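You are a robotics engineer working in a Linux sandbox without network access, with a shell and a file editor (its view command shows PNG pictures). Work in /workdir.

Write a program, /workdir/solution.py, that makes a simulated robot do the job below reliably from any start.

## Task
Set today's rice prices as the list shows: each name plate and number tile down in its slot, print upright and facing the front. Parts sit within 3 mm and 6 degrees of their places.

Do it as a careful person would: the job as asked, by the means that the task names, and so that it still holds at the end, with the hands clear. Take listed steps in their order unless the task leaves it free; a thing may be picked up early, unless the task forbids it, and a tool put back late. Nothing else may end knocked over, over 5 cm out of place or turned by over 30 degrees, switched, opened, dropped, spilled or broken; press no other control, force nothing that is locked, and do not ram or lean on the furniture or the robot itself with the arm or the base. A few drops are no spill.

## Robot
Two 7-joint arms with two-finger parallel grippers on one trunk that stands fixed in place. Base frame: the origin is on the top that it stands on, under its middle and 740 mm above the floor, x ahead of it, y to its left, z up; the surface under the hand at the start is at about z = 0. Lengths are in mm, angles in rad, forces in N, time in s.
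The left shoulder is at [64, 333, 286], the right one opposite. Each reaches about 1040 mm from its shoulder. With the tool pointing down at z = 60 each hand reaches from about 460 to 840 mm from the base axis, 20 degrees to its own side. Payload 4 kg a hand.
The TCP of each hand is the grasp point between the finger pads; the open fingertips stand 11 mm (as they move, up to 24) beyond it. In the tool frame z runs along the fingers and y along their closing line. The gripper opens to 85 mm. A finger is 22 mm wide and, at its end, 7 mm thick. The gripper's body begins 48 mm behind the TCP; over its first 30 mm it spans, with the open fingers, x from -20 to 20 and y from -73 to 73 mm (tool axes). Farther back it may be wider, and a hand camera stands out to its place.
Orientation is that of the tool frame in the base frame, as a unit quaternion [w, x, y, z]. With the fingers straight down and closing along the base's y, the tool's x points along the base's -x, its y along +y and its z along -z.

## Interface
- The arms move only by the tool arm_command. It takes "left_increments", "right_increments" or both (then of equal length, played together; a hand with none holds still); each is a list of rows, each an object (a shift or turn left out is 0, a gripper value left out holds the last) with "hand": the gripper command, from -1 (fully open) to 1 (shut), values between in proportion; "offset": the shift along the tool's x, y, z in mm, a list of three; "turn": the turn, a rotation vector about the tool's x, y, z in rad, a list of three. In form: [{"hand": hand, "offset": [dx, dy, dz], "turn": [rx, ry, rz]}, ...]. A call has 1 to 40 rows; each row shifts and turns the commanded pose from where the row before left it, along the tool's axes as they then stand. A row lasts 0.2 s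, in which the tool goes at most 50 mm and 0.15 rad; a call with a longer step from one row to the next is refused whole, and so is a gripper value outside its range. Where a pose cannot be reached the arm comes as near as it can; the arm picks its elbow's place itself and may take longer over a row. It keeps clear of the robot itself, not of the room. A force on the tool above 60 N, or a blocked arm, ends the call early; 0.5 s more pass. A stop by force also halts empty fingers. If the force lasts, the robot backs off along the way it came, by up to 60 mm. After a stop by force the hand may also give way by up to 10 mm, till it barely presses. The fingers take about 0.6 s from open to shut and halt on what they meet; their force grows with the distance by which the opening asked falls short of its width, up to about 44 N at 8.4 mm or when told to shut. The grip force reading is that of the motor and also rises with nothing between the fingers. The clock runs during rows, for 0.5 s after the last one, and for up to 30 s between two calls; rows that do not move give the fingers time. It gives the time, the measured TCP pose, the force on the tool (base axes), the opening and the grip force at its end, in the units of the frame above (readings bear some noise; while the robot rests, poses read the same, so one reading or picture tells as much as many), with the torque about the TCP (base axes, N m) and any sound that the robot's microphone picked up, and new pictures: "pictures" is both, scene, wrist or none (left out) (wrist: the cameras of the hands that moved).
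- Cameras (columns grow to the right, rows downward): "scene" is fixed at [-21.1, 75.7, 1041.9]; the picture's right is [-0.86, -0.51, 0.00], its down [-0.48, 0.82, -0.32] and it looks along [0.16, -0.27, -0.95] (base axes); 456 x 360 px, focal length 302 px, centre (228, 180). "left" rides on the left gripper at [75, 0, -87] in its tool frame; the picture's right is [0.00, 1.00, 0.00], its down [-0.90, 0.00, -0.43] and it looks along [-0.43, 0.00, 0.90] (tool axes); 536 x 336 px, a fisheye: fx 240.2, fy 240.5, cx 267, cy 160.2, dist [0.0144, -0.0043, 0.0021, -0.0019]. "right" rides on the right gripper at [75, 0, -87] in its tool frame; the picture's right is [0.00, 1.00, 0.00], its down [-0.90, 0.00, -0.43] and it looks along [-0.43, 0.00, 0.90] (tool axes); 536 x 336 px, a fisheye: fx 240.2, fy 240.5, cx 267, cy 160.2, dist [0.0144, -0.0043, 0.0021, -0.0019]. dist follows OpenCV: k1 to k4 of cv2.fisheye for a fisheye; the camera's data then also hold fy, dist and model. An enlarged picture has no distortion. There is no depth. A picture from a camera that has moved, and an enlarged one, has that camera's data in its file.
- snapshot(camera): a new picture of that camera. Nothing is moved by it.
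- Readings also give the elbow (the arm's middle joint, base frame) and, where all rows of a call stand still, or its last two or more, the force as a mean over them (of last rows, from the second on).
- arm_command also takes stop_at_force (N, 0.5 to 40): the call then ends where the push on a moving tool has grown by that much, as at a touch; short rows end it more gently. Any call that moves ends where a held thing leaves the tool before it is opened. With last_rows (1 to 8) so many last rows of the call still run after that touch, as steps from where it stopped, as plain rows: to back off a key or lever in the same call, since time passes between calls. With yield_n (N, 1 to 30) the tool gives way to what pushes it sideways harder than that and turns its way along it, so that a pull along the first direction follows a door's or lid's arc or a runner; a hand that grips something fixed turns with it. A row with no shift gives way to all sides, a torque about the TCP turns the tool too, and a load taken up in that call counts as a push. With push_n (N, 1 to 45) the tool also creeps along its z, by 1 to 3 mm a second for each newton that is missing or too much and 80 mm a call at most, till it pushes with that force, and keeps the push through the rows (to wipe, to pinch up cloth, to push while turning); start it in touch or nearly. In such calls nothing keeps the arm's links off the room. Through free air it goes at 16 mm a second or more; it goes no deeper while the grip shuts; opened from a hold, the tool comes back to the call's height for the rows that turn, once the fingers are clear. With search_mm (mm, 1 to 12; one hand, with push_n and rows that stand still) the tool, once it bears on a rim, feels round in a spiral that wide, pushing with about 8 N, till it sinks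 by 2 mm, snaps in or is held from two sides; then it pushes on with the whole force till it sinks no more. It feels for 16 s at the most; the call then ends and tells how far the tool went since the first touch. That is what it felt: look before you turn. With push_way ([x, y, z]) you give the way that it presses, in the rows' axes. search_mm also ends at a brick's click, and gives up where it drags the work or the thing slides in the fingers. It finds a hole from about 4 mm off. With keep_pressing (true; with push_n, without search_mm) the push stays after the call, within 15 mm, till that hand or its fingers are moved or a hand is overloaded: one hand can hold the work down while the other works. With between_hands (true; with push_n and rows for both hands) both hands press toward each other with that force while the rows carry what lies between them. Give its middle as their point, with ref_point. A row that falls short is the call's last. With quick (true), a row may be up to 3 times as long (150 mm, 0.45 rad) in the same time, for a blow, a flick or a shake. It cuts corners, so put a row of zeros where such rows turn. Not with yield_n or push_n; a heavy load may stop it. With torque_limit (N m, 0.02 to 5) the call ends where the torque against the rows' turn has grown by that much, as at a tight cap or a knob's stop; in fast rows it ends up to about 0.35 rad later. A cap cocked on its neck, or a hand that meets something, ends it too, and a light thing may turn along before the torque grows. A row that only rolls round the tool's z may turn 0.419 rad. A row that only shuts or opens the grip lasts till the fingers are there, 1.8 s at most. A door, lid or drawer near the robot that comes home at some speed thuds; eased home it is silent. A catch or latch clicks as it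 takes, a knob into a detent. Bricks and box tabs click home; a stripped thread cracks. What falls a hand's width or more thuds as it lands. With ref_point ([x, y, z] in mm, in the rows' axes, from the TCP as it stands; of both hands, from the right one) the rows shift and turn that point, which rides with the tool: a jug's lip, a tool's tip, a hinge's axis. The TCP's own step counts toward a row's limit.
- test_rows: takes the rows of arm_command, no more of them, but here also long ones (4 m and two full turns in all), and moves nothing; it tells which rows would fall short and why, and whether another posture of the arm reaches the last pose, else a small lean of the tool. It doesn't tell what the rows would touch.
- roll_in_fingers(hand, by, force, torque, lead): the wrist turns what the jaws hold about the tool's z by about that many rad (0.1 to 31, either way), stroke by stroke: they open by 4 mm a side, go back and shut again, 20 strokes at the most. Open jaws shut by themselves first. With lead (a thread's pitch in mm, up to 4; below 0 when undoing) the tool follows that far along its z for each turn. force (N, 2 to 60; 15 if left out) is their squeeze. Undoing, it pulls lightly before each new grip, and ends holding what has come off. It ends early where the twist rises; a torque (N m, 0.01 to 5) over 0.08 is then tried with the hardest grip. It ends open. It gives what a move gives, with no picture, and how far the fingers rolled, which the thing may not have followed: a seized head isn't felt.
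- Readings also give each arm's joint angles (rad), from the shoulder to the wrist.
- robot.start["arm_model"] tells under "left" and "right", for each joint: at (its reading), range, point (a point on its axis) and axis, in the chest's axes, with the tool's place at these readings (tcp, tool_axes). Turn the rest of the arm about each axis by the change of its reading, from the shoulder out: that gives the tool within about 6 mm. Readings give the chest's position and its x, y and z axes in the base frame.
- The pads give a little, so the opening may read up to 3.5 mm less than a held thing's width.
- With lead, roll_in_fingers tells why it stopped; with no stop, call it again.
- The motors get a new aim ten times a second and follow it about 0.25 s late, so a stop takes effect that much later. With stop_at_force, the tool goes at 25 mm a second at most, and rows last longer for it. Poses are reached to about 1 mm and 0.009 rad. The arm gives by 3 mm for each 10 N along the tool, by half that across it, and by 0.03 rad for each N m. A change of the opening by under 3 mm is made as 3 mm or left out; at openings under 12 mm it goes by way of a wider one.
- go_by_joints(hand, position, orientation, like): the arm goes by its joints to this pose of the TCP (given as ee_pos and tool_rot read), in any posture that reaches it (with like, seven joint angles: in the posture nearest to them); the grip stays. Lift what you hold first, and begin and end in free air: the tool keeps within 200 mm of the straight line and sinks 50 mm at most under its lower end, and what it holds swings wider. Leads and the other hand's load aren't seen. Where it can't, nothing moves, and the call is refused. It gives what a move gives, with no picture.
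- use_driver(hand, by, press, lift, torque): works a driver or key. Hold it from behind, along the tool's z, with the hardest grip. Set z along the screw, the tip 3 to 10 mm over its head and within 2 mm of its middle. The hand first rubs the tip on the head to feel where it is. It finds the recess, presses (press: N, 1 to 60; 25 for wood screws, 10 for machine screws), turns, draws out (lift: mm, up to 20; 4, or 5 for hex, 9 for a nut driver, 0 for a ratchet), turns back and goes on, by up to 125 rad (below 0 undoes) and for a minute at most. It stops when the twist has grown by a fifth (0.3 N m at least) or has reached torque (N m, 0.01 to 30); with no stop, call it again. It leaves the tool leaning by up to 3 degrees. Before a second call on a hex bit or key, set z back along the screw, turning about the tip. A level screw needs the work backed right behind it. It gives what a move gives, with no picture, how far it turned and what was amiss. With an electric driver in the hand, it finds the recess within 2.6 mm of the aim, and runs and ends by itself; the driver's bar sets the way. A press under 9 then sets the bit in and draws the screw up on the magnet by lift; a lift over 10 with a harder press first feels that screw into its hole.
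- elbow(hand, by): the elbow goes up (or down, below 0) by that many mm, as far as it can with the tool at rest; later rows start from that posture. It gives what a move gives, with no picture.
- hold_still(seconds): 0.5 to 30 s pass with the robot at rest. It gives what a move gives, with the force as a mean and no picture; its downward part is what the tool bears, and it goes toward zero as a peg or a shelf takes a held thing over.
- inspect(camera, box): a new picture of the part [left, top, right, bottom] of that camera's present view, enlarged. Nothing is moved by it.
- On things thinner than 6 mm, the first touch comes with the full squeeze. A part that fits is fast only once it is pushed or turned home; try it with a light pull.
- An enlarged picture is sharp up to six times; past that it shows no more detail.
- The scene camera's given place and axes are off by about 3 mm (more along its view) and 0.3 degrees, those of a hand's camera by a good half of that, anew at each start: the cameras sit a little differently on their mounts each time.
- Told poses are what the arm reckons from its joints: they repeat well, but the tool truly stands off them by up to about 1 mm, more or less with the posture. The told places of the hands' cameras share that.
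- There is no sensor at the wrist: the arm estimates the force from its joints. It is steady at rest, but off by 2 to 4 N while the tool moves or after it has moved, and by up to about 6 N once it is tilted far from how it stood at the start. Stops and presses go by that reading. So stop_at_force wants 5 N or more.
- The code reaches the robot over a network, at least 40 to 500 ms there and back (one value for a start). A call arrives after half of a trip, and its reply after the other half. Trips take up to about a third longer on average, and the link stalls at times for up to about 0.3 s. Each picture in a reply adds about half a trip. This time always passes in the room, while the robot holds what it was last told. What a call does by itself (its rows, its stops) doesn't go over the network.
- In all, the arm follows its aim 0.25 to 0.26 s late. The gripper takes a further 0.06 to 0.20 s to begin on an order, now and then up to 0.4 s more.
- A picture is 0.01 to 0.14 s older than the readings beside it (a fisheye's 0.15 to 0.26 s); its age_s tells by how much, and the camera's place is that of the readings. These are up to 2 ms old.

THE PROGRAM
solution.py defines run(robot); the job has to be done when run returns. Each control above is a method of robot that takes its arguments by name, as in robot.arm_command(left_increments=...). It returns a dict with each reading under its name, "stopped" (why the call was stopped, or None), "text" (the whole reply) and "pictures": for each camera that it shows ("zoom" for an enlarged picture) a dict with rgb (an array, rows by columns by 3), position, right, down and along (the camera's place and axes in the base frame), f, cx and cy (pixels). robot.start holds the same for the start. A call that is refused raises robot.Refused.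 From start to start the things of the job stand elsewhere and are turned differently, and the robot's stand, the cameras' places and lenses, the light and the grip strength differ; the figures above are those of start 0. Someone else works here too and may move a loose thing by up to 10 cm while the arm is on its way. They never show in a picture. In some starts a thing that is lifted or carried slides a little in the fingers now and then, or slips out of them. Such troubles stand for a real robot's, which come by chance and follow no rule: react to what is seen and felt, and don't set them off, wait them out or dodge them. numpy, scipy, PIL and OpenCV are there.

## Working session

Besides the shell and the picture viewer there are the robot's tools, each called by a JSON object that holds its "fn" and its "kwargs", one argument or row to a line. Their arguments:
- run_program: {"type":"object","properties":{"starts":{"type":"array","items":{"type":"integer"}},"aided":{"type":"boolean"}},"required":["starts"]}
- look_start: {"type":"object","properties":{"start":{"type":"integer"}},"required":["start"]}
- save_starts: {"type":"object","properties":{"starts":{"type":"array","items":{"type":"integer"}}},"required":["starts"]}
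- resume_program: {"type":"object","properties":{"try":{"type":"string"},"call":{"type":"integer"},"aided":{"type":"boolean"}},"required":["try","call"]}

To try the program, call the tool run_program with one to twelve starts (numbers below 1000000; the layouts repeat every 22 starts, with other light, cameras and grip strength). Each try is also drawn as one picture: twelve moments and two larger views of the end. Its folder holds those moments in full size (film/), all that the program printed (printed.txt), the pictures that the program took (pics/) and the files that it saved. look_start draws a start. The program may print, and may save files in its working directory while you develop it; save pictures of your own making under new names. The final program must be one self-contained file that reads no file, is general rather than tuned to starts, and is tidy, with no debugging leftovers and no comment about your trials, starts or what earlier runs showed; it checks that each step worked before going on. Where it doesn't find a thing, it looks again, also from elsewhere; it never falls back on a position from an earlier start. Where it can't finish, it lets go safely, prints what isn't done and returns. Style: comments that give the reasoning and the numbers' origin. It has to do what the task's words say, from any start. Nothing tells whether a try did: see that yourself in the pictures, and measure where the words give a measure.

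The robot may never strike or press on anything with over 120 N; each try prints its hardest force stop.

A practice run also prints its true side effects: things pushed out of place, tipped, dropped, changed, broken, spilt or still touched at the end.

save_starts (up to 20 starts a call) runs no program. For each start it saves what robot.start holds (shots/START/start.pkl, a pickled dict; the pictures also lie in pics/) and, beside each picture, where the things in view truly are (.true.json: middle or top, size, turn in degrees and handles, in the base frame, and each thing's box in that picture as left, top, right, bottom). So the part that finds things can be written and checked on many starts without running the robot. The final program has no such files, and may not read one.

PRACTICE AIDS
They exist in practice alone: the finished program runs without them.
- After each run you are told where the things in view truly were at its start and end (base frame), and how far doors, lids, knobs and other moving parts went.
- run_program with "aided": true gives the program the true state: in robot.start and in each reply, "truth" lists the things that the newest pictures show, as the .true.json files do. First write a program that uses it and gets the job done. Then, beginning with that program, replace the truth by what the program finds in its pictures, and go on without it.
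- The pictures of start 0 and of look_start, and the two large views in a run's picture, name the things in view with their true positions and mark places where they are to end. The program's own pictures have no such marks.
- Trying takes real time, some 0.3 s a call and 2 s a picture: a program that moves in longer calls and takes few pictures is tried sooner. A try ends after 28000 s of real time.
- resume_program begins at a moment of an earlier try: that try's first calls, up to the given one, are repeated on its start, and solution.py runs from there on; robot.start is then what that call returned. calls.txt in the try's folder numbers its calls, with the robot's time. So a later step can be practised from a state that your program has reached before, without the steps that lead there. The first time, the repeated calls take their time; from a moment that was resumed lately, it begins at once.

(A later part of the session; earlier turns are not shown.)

```bash
cd /workdir && ls && wc -l src/* && cat src/a_geom.py src/b_arm.py src/c_pic.py
```

```text
__pycache__
base.py
boardfit.pkl
boards.pkl
build.sh
cam.py
dev.py
ed.py
exp
keep
mont.py
old
pics
runs
sheet.py
shots
solution.py
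src
start0
t1.py
t10.py
t11.py
t12.py
t13.py
t14.py
t15.py
t16.py
t17.py
t18.py
t2.py
t20.py
t21.py
t22.py
t23.py
t24.py
t25.py
t26.py
t27.py
t28.py
t29.py
t3.py
t30.py
t31.py
t32.py
t33.py
t34.py
t35.py
t36.py
t37.py
t38.py
t39.py
t4.py
t40.py
t41.py
t42.py
t43.py
t44.py
t45.py
t46.py
t47.py
t48.py
t49.py
t5.py
t50.py
t51.py
t52.py
t53.py
t6.py
t7.py
t8.py
t9.py
view
   196 src/a_geom.py
   222 src/b_arm.py
   123 src/c_pic.py
   255 src/d_fit.py
   175 src/e_loose.py
   125 src/f_body.py
    87 src/g_grips.py
   208 src/h_world.py
   244 src/i_plan.py
   289 src/j_survey.py
   317 src/k_job.py
     8 src/run.py
    90 src/z_dev.py
  2339 total
"""Set the rice prices: read the list, then move each plate and tile from its holder to its slot.

The list's cells have the colours of the pieces that they ask for. Each piece is pinched by its
faces, carried upright and lowered into its slot, with a look before and after each of these steps.
One that slips out is searched for, picked up as it lies and, if need be, passed to the other hand.

Lengths are in mm and angles in rad. A pose is a 4x4 matrix in the base frame. Board, holders,
list and pieces all have x to the right as seen from their front, y to their back and z up.
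"""
import contextlib
import functools
import itertools

import cv2
import numpy as np
from scipy.ndimage import gaussian_filter, gaussian_filter1d
from scipy.optimize import least_squares, linear_sum_assignment
from scipy.spatial.distance import cdist
from scipy.spatial.transform import Rotation

HANDS = ("left", "right")
CAMERAS = ("scene",) + HANDS
UP = np.array([0.0, 0.0, 1.0])


class Trouble(Exception):
    """A step did not work; the text says what was seen or felt."""


class NoWay(Trouble):
    """No posture or path was found, or the robot refused it."""


class Hopeless(Trouble):
    """All has been tried that trying again would try."""


MISHAPS = (Trouble, ValueError)    # numpy and scipy raise the latter where a picture leaves nothing to fit


# ---------------------------------------------------------------------------- poses and boxes
def pose(at=(0, 0, 0), turn=(0, 0, 0)):
    """The pose with this place and this rotation vector."""
    result = np.eye(4)
    result[:3, :3] = Rotation.from_rotvec(np.array(turn, float)).as_matrix()
    result[:3, 3] = at
    return result


def pose_of_axes(at, x, y, z):
    result = np.eye(4)
    result[:3] = np.column_stack([x, y, z, at])
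    return result


def flat_pose(x, y, yaw):
    return pose((x, y, 0), (0, 0, yaw))


def yaw_of(frame):
    return np.arctan2(frame[1, 0], frame[0, 0])


def raised(frame, by):
    return pose((0, 0, by)) @ frame


def backed(tool, by):
    """The tool drawn back along its fingers."""
    return tool @ pose((0, 0, -by))


def nudged(frame, change):
    """The pose shifted along and turned about its own axes."""
    return frame @ pose(change[:3], change[3:])


def inverse(frame):
    return np.linalg.inv(frame)


def apply(frame, points):
    return np.asarray(points, float) @ frame[:3, :3].T + frame[:3, 3]


def turn_of(frame):
    return Rotation.from_matrix(frame[:3, :3]).as_rotvec()


def gap(one, other):
    """The distance and the angle between two poses."""
    step = inverse(one) @ other
    return np.linalg.norm(step[:3, 3]), np.linalg.norm(turn_of(step))


def close_to(one, other, distance, angle):
    return np.all(np.array(gap(one, other)) < (distance, angle))


def unit(vectors):
    return vectors / np.maximum(np.linalg.norm(vectors, axis=-1, keepdims=True), 1e-9)


def direction(bearing, dip):
    """The unit vector with this bearing that points this far below the level, in degrees."""
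    bearing, dip = np.radians([bearing, dip])
    return np.array([np.cos(bearing) * np.cos(dip), np.sin(bearing) * np.cos(dip), -np.sin(dip)])


def ramp(values, zero, one):
    return np.clip((values - zero) / (one - zero), 0, 1).astype(np.float32)


def grid(*axes):
    return np.stack(np.meshgrid(*axes, indexing="ij"), -1).reshape(-1, len(axes)).astype(float)


def block(foot, size):
    """A box, as (pose of its middle, half sizes), that stands on the pose foot."""
    return foot @ pose((0, 0, size[2] / 2)), np.array(size, float) / 2


def placed(frame, boxes):
    return [(frame @ middle, half) for middle, half in boxes]


def grown(boxes, by):
    return [(middle, half + by) for middle, half in boxes]


def shell(boxes, spacing):
    """Points on the boxes' surfaces, corners included, at most spacing apart."""
    points = []
    for middle, half in boxes:
        lattice = grid(*[np.linspace(-1, 1, int(2 * size / spacing) + 2) for size in half])
        points.append(apply(middle, lattice[np.abs(lattice).max(1) == 1] * half))
    return np.concatenate(points)


def outside(points, boxes):
    """How far each point lies outside the nearest box; below 0 within one."""
    columns = np.reshape(points, (-1, 3)).T.copy()
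    least = np.full(columns.shape[1], np.inf)
    for middle, half in boxes:
        beyond = np.abs(middle[:3, :3].T @ (columns - middle[:3, 3:])) - half[:, None]
        least = np.minimum(least, np.sqrt((np.maximum(beyond, 0) ** 2).sum(0)) + np.minimum(beyond.max(0), 0))
    return least.reshape(np.shape(points)[:-1])


# ---------------------------------------------------------------------------- the things
# All sizes were measured in enlarged pictures of the hand cameras. A piece's frame is at its middle.
THICK, HEIGHT = 7.0, 56.0
SIZE = {"plate": np.array([100.0, THICK, HEIGHT]), "tile": np.array([40.0, THICK, HEIGHT])}
PRINT_WIDTH = {"plate": 82.0, "tile": 20.0}
# A box looks the same after these half turns; only the print tells them apart.
FLIPS = [pose(turn=np.pi * np.array(axis)) for axis in ((0, 0, 0), (0, 0, 1), (0, 1, 0), (1, 0, 0))]

SOCKET = 12.0                        # depth of a slot; its 2 mm lead-in catches a piece 2.4 mm off
STEP_RUN, BOARD_WIDTH = 46.0, 248.0
TREADS = [((step - 1.5) * STEP_RUN, 22.0 + 24.0 * step) for step in range(4)]    # as (y, z)
# The slots, from the low step up and from left to right, as (kind, pose of the piece).
SLOTS = [(kind, pose((x, y, z + HEIGHT / 2)))
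         for y, z in TREADS for kind, x in (("plate", -56.5), ("tile", 36.5), ("tile", 90.5))]
STEP_BOXES = [block(pose((0, y, 0)), (BOARD_WIDTH, STEP_RUN, z)) for y, z in TREADS]
RIM_BOXES = [block(raised(slot, -HEIGHT / 2), (SIZE[kind][0] + 9.3, THICK + 8.9, SOCKET)) for kind, slot in SLOTS]

# A holder is a base with rows of sockets, in which the pieces' feet stand 20 above the table.
BASES = {"plate": (242.0, 110.0, 18.0), "tile": (210.0, 144.0, 18.0)}
SEAT_ROWS = {"plate": ((-60, 60), (-28, 28)), "tile": ((-70, 0, 70), (-50, 0, 50))}
SEATS = {kind: [pose((x, y, 20 + HEIGHT / 2)) for y in ys for x in xs] for kind, (xs, ys) in SEAT_ROWS.items()}
SEAT_BOXES = {kind: [block(raised(seat, -2 - HEIGHT / 2), (SIZE[kind][0] + 11, THICK + 10.4, SOCKET))
                     for seat in seats] for kind, seats in SEATS.items()}

# The list is a 420 x 300 sheet that leans back by 30 degrees on two ribs and a base plate. Its
# cells, as (left, right, bottom, top) on the sheet, come in the order of SLOTS.
SHEET = pose((0, -96, 86), (-np.radians(30.5), 0, 0))
CELLS = [(left, right, 15 + 65 * row, 68 + 65 * row)
         for row in range(4) for left, right in ((-126, 44), (65, 120), (133, 188))]
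LIST_BOXES = [block(SHEET @ pose((0, 3, 0)), (420, 6, 300)), block(pose(), (348, 202, 4))]
LIST_BOXES += [block(pose((x, 5, 0)), (10, 190, 86)) for x in (-120, 120)]

BODIES = {"board": STEP_BOXES + RIM_BOXES, "list": LIST_BOXES}
BODIES.update({kind: [block(pose(), size)] + SEAT_BOXES[kind] for kind, size in BASES.items()})
SOCKETS = {("board", number): slot for number, slot in enumerate(SLOTS)}
SOCKETS.update({(kind, number): (kind, seat) for kind in SEATS for number, seat in enumerate(SEATS[kind])})
CLUTTER_TOP = 95.0                   # the cartons, 90 high, are the tallest things that are not modelled


def piece_box(frame, kind):
    return frame, SIZE[kind] / 2


def on_sheet(points):
    return apply(SHEET, np.insert(np.array(points, float), 1, 0, axis=-1))


# ---------------------------------------------------------------------------- the arms
WIDE = 85.0    # the gripper's full opening


def fingertip(opening):
    """How far the fingertips stand beyond the TCP: they ride on 57 mm links, 11 when open, 24 when shut."""
    return np.sqrt(57 ** 2 - (opening / 2 - 5.7) ** 2) - 32.6


def hand_boxes(opening):
    """The hand's shape in the tool frame, as the other hand's camera shows it."""
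    inner, tip = opening / 2, fingertip(opening)
    boxes = [block(pose((0, 0, -98)), (40, 80, 50)), block(pose((0, 0, -155)), (76, 76, 60)),    # palm and wrist
             block(pose((81, 0, -118)), (34, 34, 40)), block(pose((-42, 0, -119)), (32, 34, 40))]    # cameras
    knuckle = np.array([56 + 0.04 * opening, -62 - 0.25 * opening])
    links = (((inner + 23, tip - 48), knuckle, 28), ((inner + 9, tip - 46), (13, -74), 40), ((31, -80), knuckle, 14))
    for side in (-1, 1):
        boxes += [block(pose((0, side * (inner + 3.5), tip - 38)), (22, 7, 38)),
                  block(pose((0, side * (inner + 9.5), tip - 41)), (20, 6, 34)),
                  block(pose((0, side * (inner + 15), tip - 56)), (28, 28, 17))]
        for one, other, width in links:
            (y, z), (run, rise) = np.add(one, other) / 2, np.subtract(other, one)
            boxes.append((pose((0, side * y, z), (np.arctan2(-side * run, rise), 0, 0)),
                          np.array([width, 13, np.hypot(run, rise) + 12]) / 2))
    return boxes


# For quick checks, balls (x, y, z, radius) in the tool frame cover the same shape and the arm's end.
WRIST_BALLS = np.array([(0, 0, -255, 48), (0, 0, -205, 46), (0, 0, -160, 46), (52, 22, -165, 30), (52, -22, -165, 30)])
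HAND_BALLS = np.r_[WRIST_BALLS, [(0, 0, -112, 44), (84, 0, -103, 28), (50, 0, -112, 22), (-42, 0, -99, 27),
                                 (0, 48, -70, 19), (0, -48, -70, 19), (0, 0, -70, 26)]].astype(float)


def finger_balls(opening):
    inner, tip = opening / 2, fingertip(opening)
    return np.array([ball for side in (-1, 1) for ball in
                     ((0, side * (inner + 14), tip - 52, 23), (0, side * (inner + 5), tip - 14, 17))])


# The trunk's mast leans back from the base's origin and carries a head.
MAST_BALLS = np.array([(0, 0, 30, 50), (40, 0, 105, 40), (-40, 0, 105, 45), (-120, -15, 820, 115)]
                      + [(-160 * t, 0, 120 + 590 * t, 30) for t in np.linspace(0, 1, 15)], float)


class Arm:
    """Kinematics from robot.start["arm_model"]. With all joints at zero the arm stands straight
    up, and its axes are z, y, z, y, z, y, z: a shoulder, an elbow and a wrist."""

    def __init__(self, name, start):
        model = start["arm_model"][name]
        self.name = name
        self.low, self.high = np.array(model["range"]).T
        chain = pose_of_axes(start["chest position"], *start["chest axes"])
        axes, points = [], []
        for axis, point, reading in zip(unit(np.array(model["axis"])), np.array(model["point"]), model["at"]):
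            axes.append(chain[:3, :3] @ axis)
            points.append(apply(chain, point))
            chain = chain @ pose(point, -reading * axis) @ pose(-point)
        self.axes, self.points = np.array(axes), np.array(points)
        self.twists = np.zeros((7, 4, 4))    # each joint's motion per rad
        self.twists[:, :3, :3] = np.cross(np.eye(3), self.axes[:, None])
        self.twists[:, :3, 3] = np.cross(self.points, self.axes)
        self.tool = chain @ pose_of_axes(model["tcp"], *model["tool_axes"])
        self.signs = np.sign(self.axes.sum(1))
        self.shoulder, elbow, wrist = self.points[[1, 3, 5]]
        self.upper, self.fore = elbow[2] - self.shoulder[2], wrist[2] - elbow[2]
        self.hand_length = self.tool[2, 3] - wrist[2]
        # The links are about 46 thick, and their housings bulge at the joints.
        self.column = np.array([(*self.points[0, :2], z, 47 + 13 * ramp(z, 160, 280)) for z in range(30, 290, 25)])
        self.links = [(1, self.shoulder + UP * self.upper * t, r) for t, r in
                      ((0.2, 56), (0.36, 50), (0.52, 48), (0.68, 52), (0.84, 60), (1, 66))]
        self.links += [(3, elbow + UP * self.fore * t, r) for t, r in
                       ((0.22, 60), (0.42, 50), (0.62, 48), (0.82, 52), (1, 58))]

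    def chain(self, joints):
        """For each link and posture the motion from the zero posture (Rodrigues), and the tool's poses."""
        angles, twists = joints.T[..., None, None], self.twists[:, None]
        steps = np.eye(4) + np.sin(angles) * twists + (1 - np.cos(angles)) * (twists @ twists)
        motions = np.array(list(itertools.accumulate(steps, np.matmul)))
        return motions, motions[-1] @ self.tool

    def tool_at(self, joints):
        return self.chain(np.array([joints], float))[1][0]

    def balls(self, joints, tool_balls):
        """The middles (postures, balls, 3) and the radii of the balls that cover the moving links."""
        motions, tools = self.chain(joints)
        links = [motions[link][:, :3, :3] @ point + motions[link][:, :3, 3] for link, point, _ in self.links]
        hand = tool_balls[:, :3] @ tools[:, :3, :3].transpose(0, 2, 1) + tools[:, None, :3, 3]
        radii = np.r_[[radius for _, _, radius in self.links], tool_balls[:, 3]]
        return np.concatenate([np.stack(links, 1), hand], 1), radii

    def follow(self, joints, target):
        """Bring each posture to the target by the least joint motion; tells which got there."""
        for _ in range(8):
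            motions, tools = self.chain(joints)
            # A lever of 300 makes shifts and turns weigh alike.
            turn = Rotation.from_matrix(target[:3, :3] @ tools[:, :3, :3].transpose(0, 2, 1)).as_rotvec()
            error = np.c_[(target[:3, 3] - tools[:, :3, 3]) / 300, turn]
            there = np.linalg.norm(error, axis=1) < 1e-3
            if there.all():
                break
            axes = np.einsum("jnab,jb->nja", motions[..., :3, :3], self.axes)
            points = np.einsum("jnab,jb->nja", motions[..., :3, :], np.c_[self.points, np.ones(7)])
            jacobian = np.concatenate([np.cross(axes, tools[:, None, :3, 3] - points) / 300, axes], 2)
            normal = jacobian.transpose(0, 2, 1) @ jacobian + 1e-4 * np.eye(6)
            joints = joints + np.clip((jacobian @ np.linalg.solve(normal, error[..., None]))[..., 0], -0.3, 0.3)
        return joints, there

    def postures(self, target):
        """Postures that reach the target with the elbow up or to a side and the wrist either way.
        The closed form leaves out the few mm by which the axes miss each other; follow mends that."""
        reach = target[:3, 3] - self.hand_length * target[:3, 2] - self.shoulder
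        bend = (reach @ reach - self.upper ** 2 - self.fore ** 2) / (2 * self.upper * self.fore)
        if not np.cos(self.high[3]) < bend < 1:
            return np.zeros((0, 7))
        q4 = np.arccos(bend)
        q3 = np.linspace(-1.65, 1.65, 23)
        q3 = q3[np.abs(self.fore * np.sin(q4) * np.sin(q3)) < np.hypot(*reach[:2])]
        ahead, aside = self.fore * np.sin(q4) * np.array([np.cos(q3), np.sin(q3)])
        out = np.sqrt(reach[0] ** 2 + reach[1] ** 2 - aside ** 2)
        q2 = np.arctan2(out, reach[2]) - np.arctan2(ahead, self.upper + self.fore * bend)
        q1 = np.arctan2(reach[1], reach[0]) - np.arctan2(aside, out)
        joints = np.column_stack([q1, q2, q3, q4 + 0 * q3, 0 * q3, 0 * q3, 0 * q3])
        rest = self.chain(joints * self.signs)[0][3][:, :3, :3].transpose(0, 2, 1) \
            @ target[:3, :3] @ self.tool[:3, :3].T
        joints[:, 4] = np.arctan2(rest[:, 1, 2], rest[:, 0, 2])
        joints[:, 5] = np.arccos(np.clip(rest[:, 2, 2], -1, 1))
        joints[:, 6] = np.arctan2(rest[:, 2, 1], -rest[:, 2, 0])
        flipped = joints * (1, 1, 1, 1, 1, -1, 1) + (0, 0, 0, 0, np.pi, 0, np.pi)
        joints, there = self.follow(np.r_[joints, flipped] * self.signs, target)
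        joints = (joints[there] + np.pi) % (2 * np.pi) - np.pi
        return joints[self.margin(joints) > 0.03]

    def margin(self, joints):
        return np.minimum(joints - self.low, self.high - joints).min(-1)

    def strain(self, joints):
        """A cost that grows near a joint's end, a straight elbow or wrist, and with a low elbow."""
        near_end = np.maximum(0.35 - np.minimum(joints - self.low, self.high - joints), 0) / 0.35
        straight = np.maximum(0.6 - joints[:, 3], 0) / 0.6 + 0.5 * np.maximum(0.3 - np.abs(joints[:, 5]), 0) / 0.3
        return 4 * (near_end ** 2).sum(1) + 4 * straight ** 2 + 0.5 * joints[:, 2] ** 2


class Room:
    """What one arm has to keep clear of: boxes, balls (the mast and the other arm), the table's
    clutter, the bounds of the work in x and y, and postures in which it has met something."""

    def __init__(self, arm, boxes, balls, bounds, blocked):
        self.arm, self.boxes, self.balls, self.bounds, self.blocked = arm, boxes, balls, bounds, blocked

    def clearance(self, joints, load=None):
        """The least free distance for each posture. On the way, load gives the balls of the fingers
        and what they hold. Without it the hand is at work, close to things by design, and only the
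        arm is checked against those."""
        middles, radii = self.arm.balls(joints, HAND_BALLS if load is None else np.r_[HAND_BALLS, load])
        links = len(self.arm.links)
        arm = slice(links + len(WRIST_BALLS) if load is None else None)

        def between(some, balls):
            apart = cdist(middles[:, some].reshape(-1, 3), balls[:, :3]) - balls[:, 3]
            return (apart.min(1).reshape(len(joints), -1) - radii[some]).min(1)

        # A hand at work may go below the clutter's top; a load is carried just above it.
        floor = np.full(len(radii), CLUTTER_TOP)
        floor[links + 2:] = 0 if load is None else CLUTTER_TOP - 20
        inside = np.minimum(middles[..., :2] - self.bounds[0], self.bounds[1] - middles[..., :2]).min(2)
        free = [(middles[..., 2] - radii - floor).min(1), (inside - radii).min(1),
                (outside(middles[:, arm], self.boxes) - radii[arm]).min(1),
                between(slice(None), self.balls), between(slice(links - 2, None), self.arm.column),
                (np.linalg.norm(middles[:, links:, None] - middles[:, None, :5], axis=-1)    # hand and upper arm
                 - radii[links:, None] - radii[:5]).min((1, 2))]
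        free += [200 * (np.abs(joints - posture).max(1) - 0.3) for posture in self.blocked]
        return np.min(free, axis=0)

    def way(self, begin, end, load):
        """Postures from begin to end between which the joints can go straight: at once, by a raised
        middle, or else as two random trees find them (RRT-connect)."""
        ends = np.array([begin, end])
        at_ends = self.clearance(ends, load)

        def is_open(*nodes):
            joints = np.concatenate([np.linspace(one, other, int(np.abs(other - one).max() / 0.04) + 2)
                                     for one, other in zip(nodes, nodes[1:])])
            # 12 mm to spare; near an end that has less, the demand grows by 30 mm for each rad.
            demand = (at_ends - 3 + 30 * np.abs(joints[:, None] - ends).max(2)).min(1)
            return np.all(self.clearance(joints, load) >= np.minimum(demand, 12))

        if is_open(begin, end):
            return [begin, end]
        middle = ends.mean(0)
        for rise in (30, 60, 100, 150):
            (via,), (there,) = self.arm.follow(middle[None], raised(self.arm.tool_at(middle), rise))
            if there and self.arm.margin(via) > 0.05 and is_open(begin, via, end):
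                return [begin, via, end]
        chance = np.random.default_rng(0)
        low = np.maximum(ends.min(0) - 0.8, self.arm.low + 0.08)
        high = np.minimum(ends.max(0) + 0.8, self.arm.high - 0.08)
        trees = [[[begin]], [[end]]]     # each node is kept as the whole way from its root

        def nearest(tree, joints):
            return min(tree, key=lambda way: np.abs(way[-1] - joints).sum())

        for attempt in range(1500):
            growing, other = trees[attempt % 2], trees[1 - attempt % 2]
            aim = chance.uniform(low, high)
            way = nearest(growing, aim)
            node = way[-1] + (aim - way[-1]) * min(1, chance.uniform(0.1, 0.7) / np.abs(aim - way[-1]).max())
            if not is_open(way[-1], node):
                continue
            growing.append(way + [node])
            rest = nearest(other, node)
            if is_open(node, rest[-1]):
                whole = (growing[-1] + rest[::-1])[::1 if attempt % 2 == 0 else -1]
                short = [0]
                while short[-1] < len(whole) - 1:
                    short.append(next((k for k in range(len(whole) - 1, short[-1] + 1, -1)
                                       if is_open(whole[short[-1]], whole[k])), short[-1] + 1))
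                return [whole[k] for k in short]
        raise NoWay(f"the {self.arm.name} arm finds no free way")


# ---------------------------------------------------------------------------- pictures
WOOD = np.array([4.9, 0.25, 0.45], np.float32)    # the table top's usual tone


def tones(rgb):
    """Brightness, redness and yellowness as logarithms, so that shade and colour cast only shift
    them. The 12 keeps the grain of dark pixels out."""
    red, green, blue = np.moveaxis(np.log(np.asarray(rgb, np.float32) + 12), -1, 0)
    return np.stack([(red + green + blue) / 3, red - green, green - blue], -1)


def colour_cast(picture):
    """What a camera adds to all tones. The wood just ahead of the robot is the grey card; farther out
    a view may show much floor, whose tone is too like it."""
    table = grid(np.arange(50, 480, 8), np.arange(-560, 561, 8), [0])
    off = picture.tone_at(table[picture.sees(table)]) - WOOD
    cast = np.zeros(3, np.float32)
    for _ in range(3):
        wood = off[np.all(np.abs(off - cast) < (0.7, 0.22, 0.32), axis=1)]
        cast = np.median(wood, axis=0) if len(wood) > 100 else cast
    return picture.cast + cast


def crossing(box, eye, rays):
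    """How far from the eye each ray enters the box; infinite where it misses."""
    middle, half = box
    origin, rays = (eye - middle[:3, 3]) @ middle[:3, :3], rays @ middle[:3, :3] + 1e-12
    one, other = (-half - origin) / rays, (half - origin) / rays
    enter, leave = np.minimum(one, other).max(-1), np.maximum(one, other).min(-1)
    return np.where((enter < leave) & (leave > 0), enter, np.inf)


class Picture:
    """A picture with its camera. mount corrects the told camera pose, in the camera's own axes.
    boxes and balls cover the robot, which hides what is behind it."""

    def __init__(self, data, mount=np.eye(4), cast=0.0, boxes=(), balls=()):
        self.data, self.cast, self.boxes, self.balls = data, cast, list(boxes), balls
        self.rgb = np.asarray(data["rgb"], np.float32)
        self.told = pose_of_axes(data["position"], data["right"], data["down"], data["along"])
        self.told[:3, :3] = Rotation.from_matrix(self.told[:3, :3]).as_matrix()
        self.camera = self.told @ mount
        self.eye = self.camera[:3, 3]
        self.focal = np.array([data["f"], data.get("fy", data["f"])])
        self.centre = np.array([data["cx"], data["cy"]])
        self.size = np.array(self.rgb.shape[1::-1])
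        self.fisheye = data.get("model") == "fisheye"

    def tones(self):
        return tones(cv2.GaussianBlur(self.rgb, (0, 0), 0.7)) - self.cast

    def bend(self, angle):
        return 1 + sum(k * angle ** (2 * i + 2) for i, k in enumerate(self.data["dist"]))

    def project(self, points, camera=None):
        seen = apply(inverse(self.camera if camera is None else camera), points)
        if self.fisheye:
            radius = np.maximum(np.linalg.norm(seen[..., :2], axis=-1, keepdims=True), 1e-9)
            angle = np.minimum(np.arctan2(radius, seen[..., 2:]), 1.5)
            return seen[..., :2] / radius * angle * self.bend(angle) * self.focal + self.centre
        return seen[..., :2] / np.maximum(seen[..., 2:], 1e-3) * self.focal + self.centre

    def rays(self, pixels):
        """Unit directions in the base frame."""
        flat = (np.asarray(pixels, float) - self.centre) / self.focal
        along = np.ones(flat.shape[:-1] + (1,))
        if self.fisheye:
            radius = np.maximum(np.linalg.norm(flat, axis=-1, keepdims=True), 1e-9)
            angle = radius / self.bend(radius / self.bend(radius))
            flat, along = flat / radius * np.sin(angle), np.cos(angle)
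        return unit(np.concatenate([flat, along], -1)) @ self.camera[:3, :3].T

    def shows(self, pixels):
        inside = ((pixels >= 1) & (pixels <= self.size - 2)).all(-1)
        if self.fisheye:    # the lens's image circle ends about 1.1 rad off its axis
            inside &= np.linalg.norm((pixels - self.centre) / self.focal, axis=-1) < 1.08
        return inside

    def read(self, pixels, layer=None):
        """The colours (or the values of a layer of the picture's size) at these pixels."""
        layer = self.rgb if layer is None else layer
        flat = np.clip(pixels, -10, 10000).astype(np.float32).reshape(-1, 2)
        rows = np.resize(flat, (len(flat) // 1000 + 1, 1000, 2))    # remap takes no very long row
        values = cv2.remap(layer, rows, None, cv2.INTER_LINEAR)
        return values.reshape(-1, *layer.shape[2:])[:len(flat)].reshape(pixels.shape[:-1] + layer.shape[2:])

    def tone_at(self, points):
        return tones(self.read(self.project(points))) - self.cast

    def depth(self, rays, boxes, balls=()):
        """How far each ray goes till it meets one of the boxes or balls."""
        depth = np.full(len(rays), np.inf)

        def grazing(middle, radius):
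            toward = middle - self.eye
            along = rays @ toward
            return np.flatnonzero((toward @ toward - along ** 2 < radius ** 2) & (along > -radius)), along

        for box in boxes:
            near, _ = grazing(box[0][:3, 3], np.linalg.norm(box[1]))
            depth[near] = np.minimum(depth[near], crossing(box, self.eye, rays[near]))
        for ball in balls:
            near, along = grazing(ball[:3], ball[3])
            depth[near] = np.minimum(depth[near], along[near])
        return depth

    def sees(self, points, boxes=()):
        """Which points lie in the picture with nothing between them and the camera. Boxes are taken
        0.1 smaller, so that their own surface counts as seen."""
        depth = self.depth(unit(points - self.eye), grown(boxes, -0.1) + self.boxes, self.balls)
        return self.shows(self.project(points)) & (depth > np.linalg.norm(points - self.eye, axis=-1) - 0.1)

    def render(self, groups=()):
        """For each pixel the distance to what it should show, and what that is: 0 for the table,
        1 and up for these groups of boxes, -1 for the robot or nothing."""
        pixels = grid(np.arange(self.size[1]), np.arange(self.size[0]))[:, ::-1]
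        rays = self.rays(pixels)
        depths = [self.depth(rays, self.boxes, self.balls), self.eye[2] / np.maximum(-rays[:, 2], 0.05)]
        depths = np.array(depths + [self.depth(rays, boxes) for boxes in groups], np.float32)
        labels = np.where(self.shows(pixels), depths.argmin(0) - 1, -1)
        return depths.min(0).reshape(self.size[::-1]), labels.reshape(self.size[::-1])
```

```bash
cd /workdir && cat src/j_survey.py
```

```text
# ---------------------------------------------------------------------------- surveying and searching
WAYS = [direction(0, 90)] + [direction(bearing, dip) for bearing in range(0, 360, 30) for dip in (75, 62, 50, 35)]
FROM_ABOVE = [(5 * (1 + way[2]), way) for way in WAYS if way[2] < -0.7]
# Where to look for each thing: about this x, within so many mm of it and degrees of facing the robot.
AREAS = {"list": (580, 180, 30), "board": (320, 220, 36), "tile": (320, 260, 54), "plate": (320, 260, 54)}
NAMES = {"list": "list", "board": "board", "tile": "tile holder", "plate": "plate holder"}
# A chance likeness is marked under 0.25; a thing that is there 0.4 to 0.8, and a piece 0.5 or more in good light.
FAINT, FOUND, PLAIN = 0.26, 0.33, 0.36


def first(count, items):
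    return itertools.islice(items, count)


def is_seated(frame, seat):
    """A socket's play keeps a piece that is down in it within the task's 3 mm and 6 degrees. One that is
    caught on the rim is at least 6 too high and 0.12 rad aslant. The limits lie in between, and beyond
    what a picture errs by (2.5 mm, 0.04 rad)."""
    return close_to(frame, seat, 4.5, 0.085)


class Surveyor(World):
    """Finds the things, reads the list, and searches for lost pieces."""

    def __init__(self, robot):
        super().__init__(robot)
        self.lookouts, self.overview, self.album = {}, [], []    # postures and pictures from before the work
        self.cells, self.wanted, self.usual, self.first_scenery = [], [], [], None

    def survey(self):
        for hand in HANDS:    # up and back is away from the list, which leans the other way
            tool = self.tool(hand)
            tool[0, 3], tool[2, 3] = min(tool[0, 3], 310), 410
            self.glide(hand, tool, speed=200, rest=2)
        self.lookouts = {hand: self.joints(hand) for hand in HANDS}
        self.overview = [self.snapshot(camera) for camera in CAMERAS]
        for camera, picture in zip(CAMERAS, self.overview):
            self.cast[camera] = picture.cast = colour_cast(picture)
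        # The scene camera may be 15 off at the table, too much for finding things by their edges.
        self.frames, self.parked, self.album = {}, set(), self.overview[1:]
        for owner, (x, depth, yaw_span) in AREAS.items():
            self.find(owner, self.album, flat_pose(x, 0, -np.pi / 2), (depth, 800), yaw_span)
        for hand in HANDS:
            self.calibrate(hand)
        self.read_list()
        for kind in BASES:
            self.read_holder(kind)
        self.match()
        self.learn_scenery()

    def from_above(self, places):
        """For each place (x, y) a picture from high above it."""
        for x, y in places:
            for hand in first(1, self.views(np.array([x, y, 0]), 500, FROM_ABOVE)):
                yield self.snapshot(hand)

    def find(self, owner, pictures, middle, extent, yaw_span):
        """Find a thing within extent of the pose middle. While in doubt, add pictures from elsewhere."""
        more = self.from_above(middle[:2, 3] + grid((-0.3, 0.3), (0, -0.55, 0.55)) * extent)
        while True:
            frame, sure = self.thing(owner).find(pictures, middle, extent, yaw_span, self.boxes(but=owner))
            added = None if sure > PLAIN else next(more, None)
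            if added is None:
                break
            pictures.append(added)
        if sure < FAINT:
            raise Trouble(f"the {NAMES[owner]} is not to be seen")
        self.frames[owner] = frame

    def find_again(self, owner, hand):
        """A thing may have been moved by 100 and turned."""
        last = self.frames[owner]
        self.find(owner, [self.snapshot(hand), *self.from_above([last[:2, 3]])], last, (130, 130), 45)

    def close_up(self, hand, points):
        self.album.append(self.zoom(hand, points))
        return self.album[-1]

    def calibrate(self, hand):
        """A camera sits a few mm off its told place, more than the slots' lead-in. Views of the board
        with the hand turned three ways tell the camera's place from the board's."""
        board, start = self.thing("board"), self.frames["board"]
        rims, sightings = shell(placed(start, RIM_BOXES), 50), []
        for roll in (0, 90, 180):
            for _ in first(2, self.views(rims.mean(0), 270, FROM_ABOVE, [hand], (roll - 22, roll, roll + 22))):
                picture = self.close_up(hand, rims)
                frame, _ = board.settle([picture], start, 12)
                frame, support = board.polish([picture], frame, (3, 3, 3, 0.01, 0.01, 0.01))
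                if support > 0.45:
                    sightings += board.sight([picture], frame, 3.0, ())
                    sightings[-1].lock(frame, 0.6)
                    break
        if len(sightings) < 2:
            raise Trouble(f"the {hand} camera does not make out the board")
        # Expected sizes: the board stands level on the table; the mount's errors are as the manual says.
        scale = np.array([10, 10, 0.5, 0.0005, 0.0005, 0.05, 1.8, 1.8, 1.8, 0.003, 0.003, 0.003])

        def poses(change):
            return nudged(start, (change * scale)[:6]), nudged(np.eye(4), (change * scale)[6:])

        def misfit(change, firm):    # the edges of one view share that view's pose error, so they count less
            frame, mount = poses(change)
            return np.concatenate([0.3 * seen.misfit(frame, seen.picture.told @ mount, firm)
                                   for seen in sightings] + [change])

        rough = least_squares(misfit, np.zeros(12), args=(True,)).x
        self.frames["board"], self.mount[hand] = poses(least_squares(misfit, rough, args=(False,)).x)

    def front_ways(self, owner, dips):
        """Ways to look at a thing: best squarely at its front, at the first dip."""
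        facing = np.degrees(yaw_of(self.frames[owner])) + 90
        return [(abs(aside) / 25 + abs(dip - dips[0]) / 20, direction(facing + aside, dip))
                for aside in (0, -25, 25, -50, 50, -75, 75) for dip in dips]

    def read_list(self):
        """Each cell's tone, from the margins beside its print."""
        sheet = list_thing()
        margins = np.array([on_sheet(grid((left + 4, left + 7, right - 7, right - 4), np.linspace(low + 4, top - 4, 15)))
                            for left, right, low, top in CELLS])
        middle = apply(self.frames["list"], margins.mean((0, 1)))
        for hand in first(4, self.views(middle, 430, self.front_ways("list", (40, 30, 55)), rolls=(-90, 90))):
            picture = self.close_up(hand, apply(self.frames["list"], on_sheet(grid((-150, 215), (-5, 280)))))
            frame, _ = sheet.settle([picture], self.frames["list"], 12)
            frame, support = sheet.polish([picture], frame, (3, 3, 3, 0.02, 0.01, 0.02))
            seen = [points[picture.sees(points)] for points in apply(frame, margins)]
            if support > 0.55 and min(map(len, seen)) >= 20:
                self.cells = [np.median(picture.tone_at(points), axis=0) for points in seen]
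                return
            self.find_again("list", hand)
        raise Trouble("the list cannot be read")

    def read_holder(self, kind):
        holder, pieces = self.thing(kind), [piece for piece in self.pieces if piece.kind == kind]
        for _ in range(2):
            middle = apply(self.frames[kind], 38 * UP)
            for hand in first(2, self.views(middle, 290, self.front_ways(kind, (60, 72, 85)))):
                picture = self.close_up(hand, shell(placed(self.frames[kind], holder.boxes), 100))
                frame, support = holder.settle([picture], self.frames[kind], 12, self.boxes(but=kind))
                found = [top_tone(picture, kind, frame @ SOCKETS[piece.socket][1]) for piece in pieces]
                if support > 0.5 and all(tone is not None for tone in found):
                    self.frames[kind] = frame
                    for piece, tone in zip(pieces, found):
                        piece.tone = tone
                    return
                self.find_again(kind, hand)
        raise Trouble(f"the pieces in the {NAMES[kind]} cannot be made out")

    def match(self):
        """Give each cell its own piece. A piece's tone lies within about 0.12 of its cell's."""
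        gaps = np.array([[tone_gap(piece.tone, cell) + 100 * (piece.kind != kind) for piece in self.pieces]
                         for cell, (kind, _) in zip(self.cells, SLOTS)])
        slots, chosen = linear_sum_assignment(gaps ** 2)
        if gaps[slots, chosen].max() > 0.33:
            raise Trouble("the pieces' colours do not match the list")
        self.wanted = [self.pieces[number] for number in chosen]
        for piece in self.pieces:
            paints = [piece.tone] + [cell for cell, wanted in zip(self.cells, self.wanted) if wanted is piece]
            piece.density = tone_density(np.concatenate([shades(tone) for tone in paints]), (1, 2, 2.4))

    def scenery(self, but=None):
        """What pictures should show but for this piece, as groups of boxes and their tone densities."""
        groups = [placed(self.frames[owner], boxes) for owner, boxes in (
            ("list", grown(LIST_BOXES[:1], 3)), ("list", grown(LIST_BOXES[1:], 2)), ("board", STEP_BOXES),
            ("board", grown(RIM_BOXES, 1)), ("plate", BODIES["plate"]), ("tile", BODIES["tile"]))]
        pieces = self.others(but)
        return (groups + [[piece_box(self.where(piece), piece.kind)] for piece in pieces],
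                self.usual + [piece.density for piece in pieces])

    def learn_scenery(self):
        """The tones of the table with its clutter, and of the six groups that are not pieces."""
        groups, _ = self.scenery()
        labels = np.concatenate([picture.render(groups)[1].ravel() for picture in self.album])
        seen = np.concatenate([picture.tones().reshape(-1, 3) for picture in self.album])
        self.usual = [tone_density(seen[labels == label], (1.5, 0.8, 0.8)) for label in range(7)]
        self.usual[1] += sum(piece.density for piece in self.wanted)    # the sheet shows the pieces' likenesses
        self.first_scenery = self.scenery()

    # ------------------------------------------------------------------------ loose pieces
    def clues(self, piece, pictures, scenery=None):
        return [Clue(picture, *(scenery or self.scenery(piece)), piece.density) for picture in pictures]

    def leads(self, piece):
        """Places at which a lost piece may be: where the overview has changed to its colour, where it
        was last, and what shows from above all round that. It may fly and bounce some 300 far."""
        last = piece.frame[:3, 3]
        places = grid(np.arange(-450, 450, 7) + last[0], np.arange(-450, 450, 7) + last[1], np.arange(4, 140, 7))
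        places = places[(places[:, 0] > 0) & (places[:, 0] < self.bounds()[1, 0])]
        weights = 1 / (1 + (np.linalg.norm(places - last, axis=1) / 500) ** 2)
        before = np.maximum(agreement(self.clues(piece, self.overview, self.first_scenery), places), 0)

        def changes(pictures):
            return peaks(places, (agreement(self.clues(piece, pictures), places) - before) * weights, 2)

        for hand in sorted(HANDS, key=lambda hand: hand in self.parked):
            with contextlib.suppress(NoWay):
                self.travel(hand, self.lookouts[hand])
        pictures = [self.snapshot(camera) for camera in CAMERAS]
        for kind in BASES:    # it may also have gone with its holder; from this far, 8 mm is still in doubt
            frame, sure = self.thing(kind).find(pictures[1:], self.frames[kind], (130, 130), 45, self.boxes(but=kind))
            if sure > PLAIN and not close_to(frame, self.frames[kind], 8, 0.06):
                self.frames[kind] = frame
        yield from changes(pictures)
        yield last * (1, 1, 0.4)
        for added in self.from_above(last[:2] + [(0, 0), (60, -200), (60, 200), (-130, 0), (150, 0)]):
            pictures += [added, self.snapshot("scene")]
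            yield from changes(pictures)
            yield from changes(pictures[-2:])

    def search(self, piece):
        for hand in HANDS:
            self.set_opening(hand, WIDE)
        tried = []
        for place in self.leads(piece):
            if all(np.linalg.norm((place - old)[:2]) > 45 for old in tried):
                tried.append(place)
                if self.locate(piece, place):
                    return
        raise Hopeless("it is lost and not to be seen")

    def fit(self, piece, clues, frame, freedom):
        """The pose near frame at which the piece's edges fit, and a mark from 0 to 1 for how well
        its edges and its colour are seen there. Of several views, two have to show the colour."""
        model, pictures = piece_model(piece.kind), [clue.picture for clue in clues]
        for _ in range(2):
            frame, support = model.polish(pictures, frame, freedom, self.boxes(but=piece))
        covers = np.array([cover([clue], piece.kind, frame[None, :3, 3], frame[None, :3, :3], 4) for clue in clues])
        shares = np.sort(covers[:, 0, 0] / np.maximum(covers[:, 1, 0], SIZE[piece.kind][0] * THICK))
        return frame, support * np.sqrt(max(shares[-2:].min(), 0))

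    def best_pose(self, piece, pictures, place):
        """The pose near place that fits these pictures best, and its mark."""
        clues, boxes = self.clues(piece, pictures), self.boxes(but=piece)

        def loose(guess):    # one that would reach into the table or another thing is marked down
            frame, sure = self.fit(piece, clues, guess, (3, 3, 3, 0.1, 0.1, 0.1))
            core = shell(grown([piece_box(frame, piece.kind)], -2), 10)
            sunk = ((core[:, 2] < 0) | (outside(core, boxes) < 0)).mean()
            return frame, sure * (1 - 0.5 * ramp(sunk, 0.05, 0.4))

        def best(results):
            return max(results, key=lambda result: result[1])

        seats = [self.seat(socket) for socket, (kind, _) in SOCKETS.items() if kind == piece.kind]
        seats = [seat for seat in seats if outside(seat[:3, 3], boxes) > 0 and gap(seat, pose(place))[0] < 130]
        places = place * (1, 1, 0) + grid(np.arange(-90, 91, 4), np.arange(-90, 91, 4), np.arange(3, 150, 4))
        found = best([(pose(place), 0)] + [self.fit(piece, clues, seat, (1.5, 1, 1, 0.01, 0.01, 0.01)) for seat in seats]
                     + [loose(guess) for spot in peaks(places, agreement(clues, places), 3)
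                        for guess in lying(clues, piece.kind, spot)])
        # A shadow's edge may have been taken for the piece's own, so poses close by get their chance.
        for _ in range(3 if found[1] > FOUND / 2 else 0):
            shakes = self.chance.normal(size=(10, 6)) * (3, 3, 3, 0.05, 0.05, 0.05)
            found = best([found] + [loose(nudged(found[0], shake)) for shake in shakes])
        return found

    def locate(self, piece, place):
        """Look closely at a place from three sides; tells whether the piece is there."""
        boxes = [box for box in self.boxes(but=piece) if outside(place + 12 * UP, [box]) > 0]
        ways = [(2 * self.chance.random() + 8 * abs(way[2] + 0.88)
                 + 4 * any(crossing(box, place + 12 * UP, -way) < np.inf for box in boxes), way) for way in WAYS]
        around = place + grid((-90, 90), (-90, 90), (-10, 30))
        pictures = [self.zoom(hand, around) for hand in first(3, self.views(place, 260, ways, apart=40))]
        frame, sure = self.best_pose(piece, pictures, place) if len(pictures) > 1 else (None, 0)
        if sure < FOUND:
            return False
        corners = shell([piece_box(frame, piece.kind)], 100)
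        if corners[:, 2].max() < THICK + 3 and abs(frame[2, 1]) > 0.995:    # flat on the table, then exactly so
            x, y = unit(frame[:3, 0] * (1, 1, 0)), np.sign(frame[2, 1]) * UP
            frame = pose_of_axes((*frame[:2, 3], THICK / 2), x, y, np.cross(x, y))
        piece.rest(frame)
        self.read_print(piece, pictures)
        for socket, (kind, _) in SOCKETS.items():
            if kind == piece.kind and len(piece.likely_flips()) == 1 and is_seated(piece.frame, self.seat(socket)):
                piece.rest(None, socket)
                break
        return True

    def read_print(self, piece, pictures):
        """Which way round a loose piece is: from these pictures, or else from a look at each face."""
        piece.against = np.zeros(4)
        for picture in pictures:
            piece.learn(against_flips(picture, piece.kind, piece.frame, self.boxes(but=piece)))
        for normal in (piece.frame[:3, 1], -piece.frame[:3, 1]):
            if len(piece.likely_flips()) > 1 and abs(normal[2]) < 0.95:
                ways = [(4 * (1 + way @ normal), way) for way in WAYS if way @ normal < -0.4]
                for hand in first(1, self.views(piece.frame[:3, 3], 230, ways)):
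                    picture = self.zoom(hand, shell([piece_box(piece.frame, piece.kind)], 100))
                    piece.learn(against_flips(picture, piece.kind, piece.frame, self.boxes(but=piece)))
```

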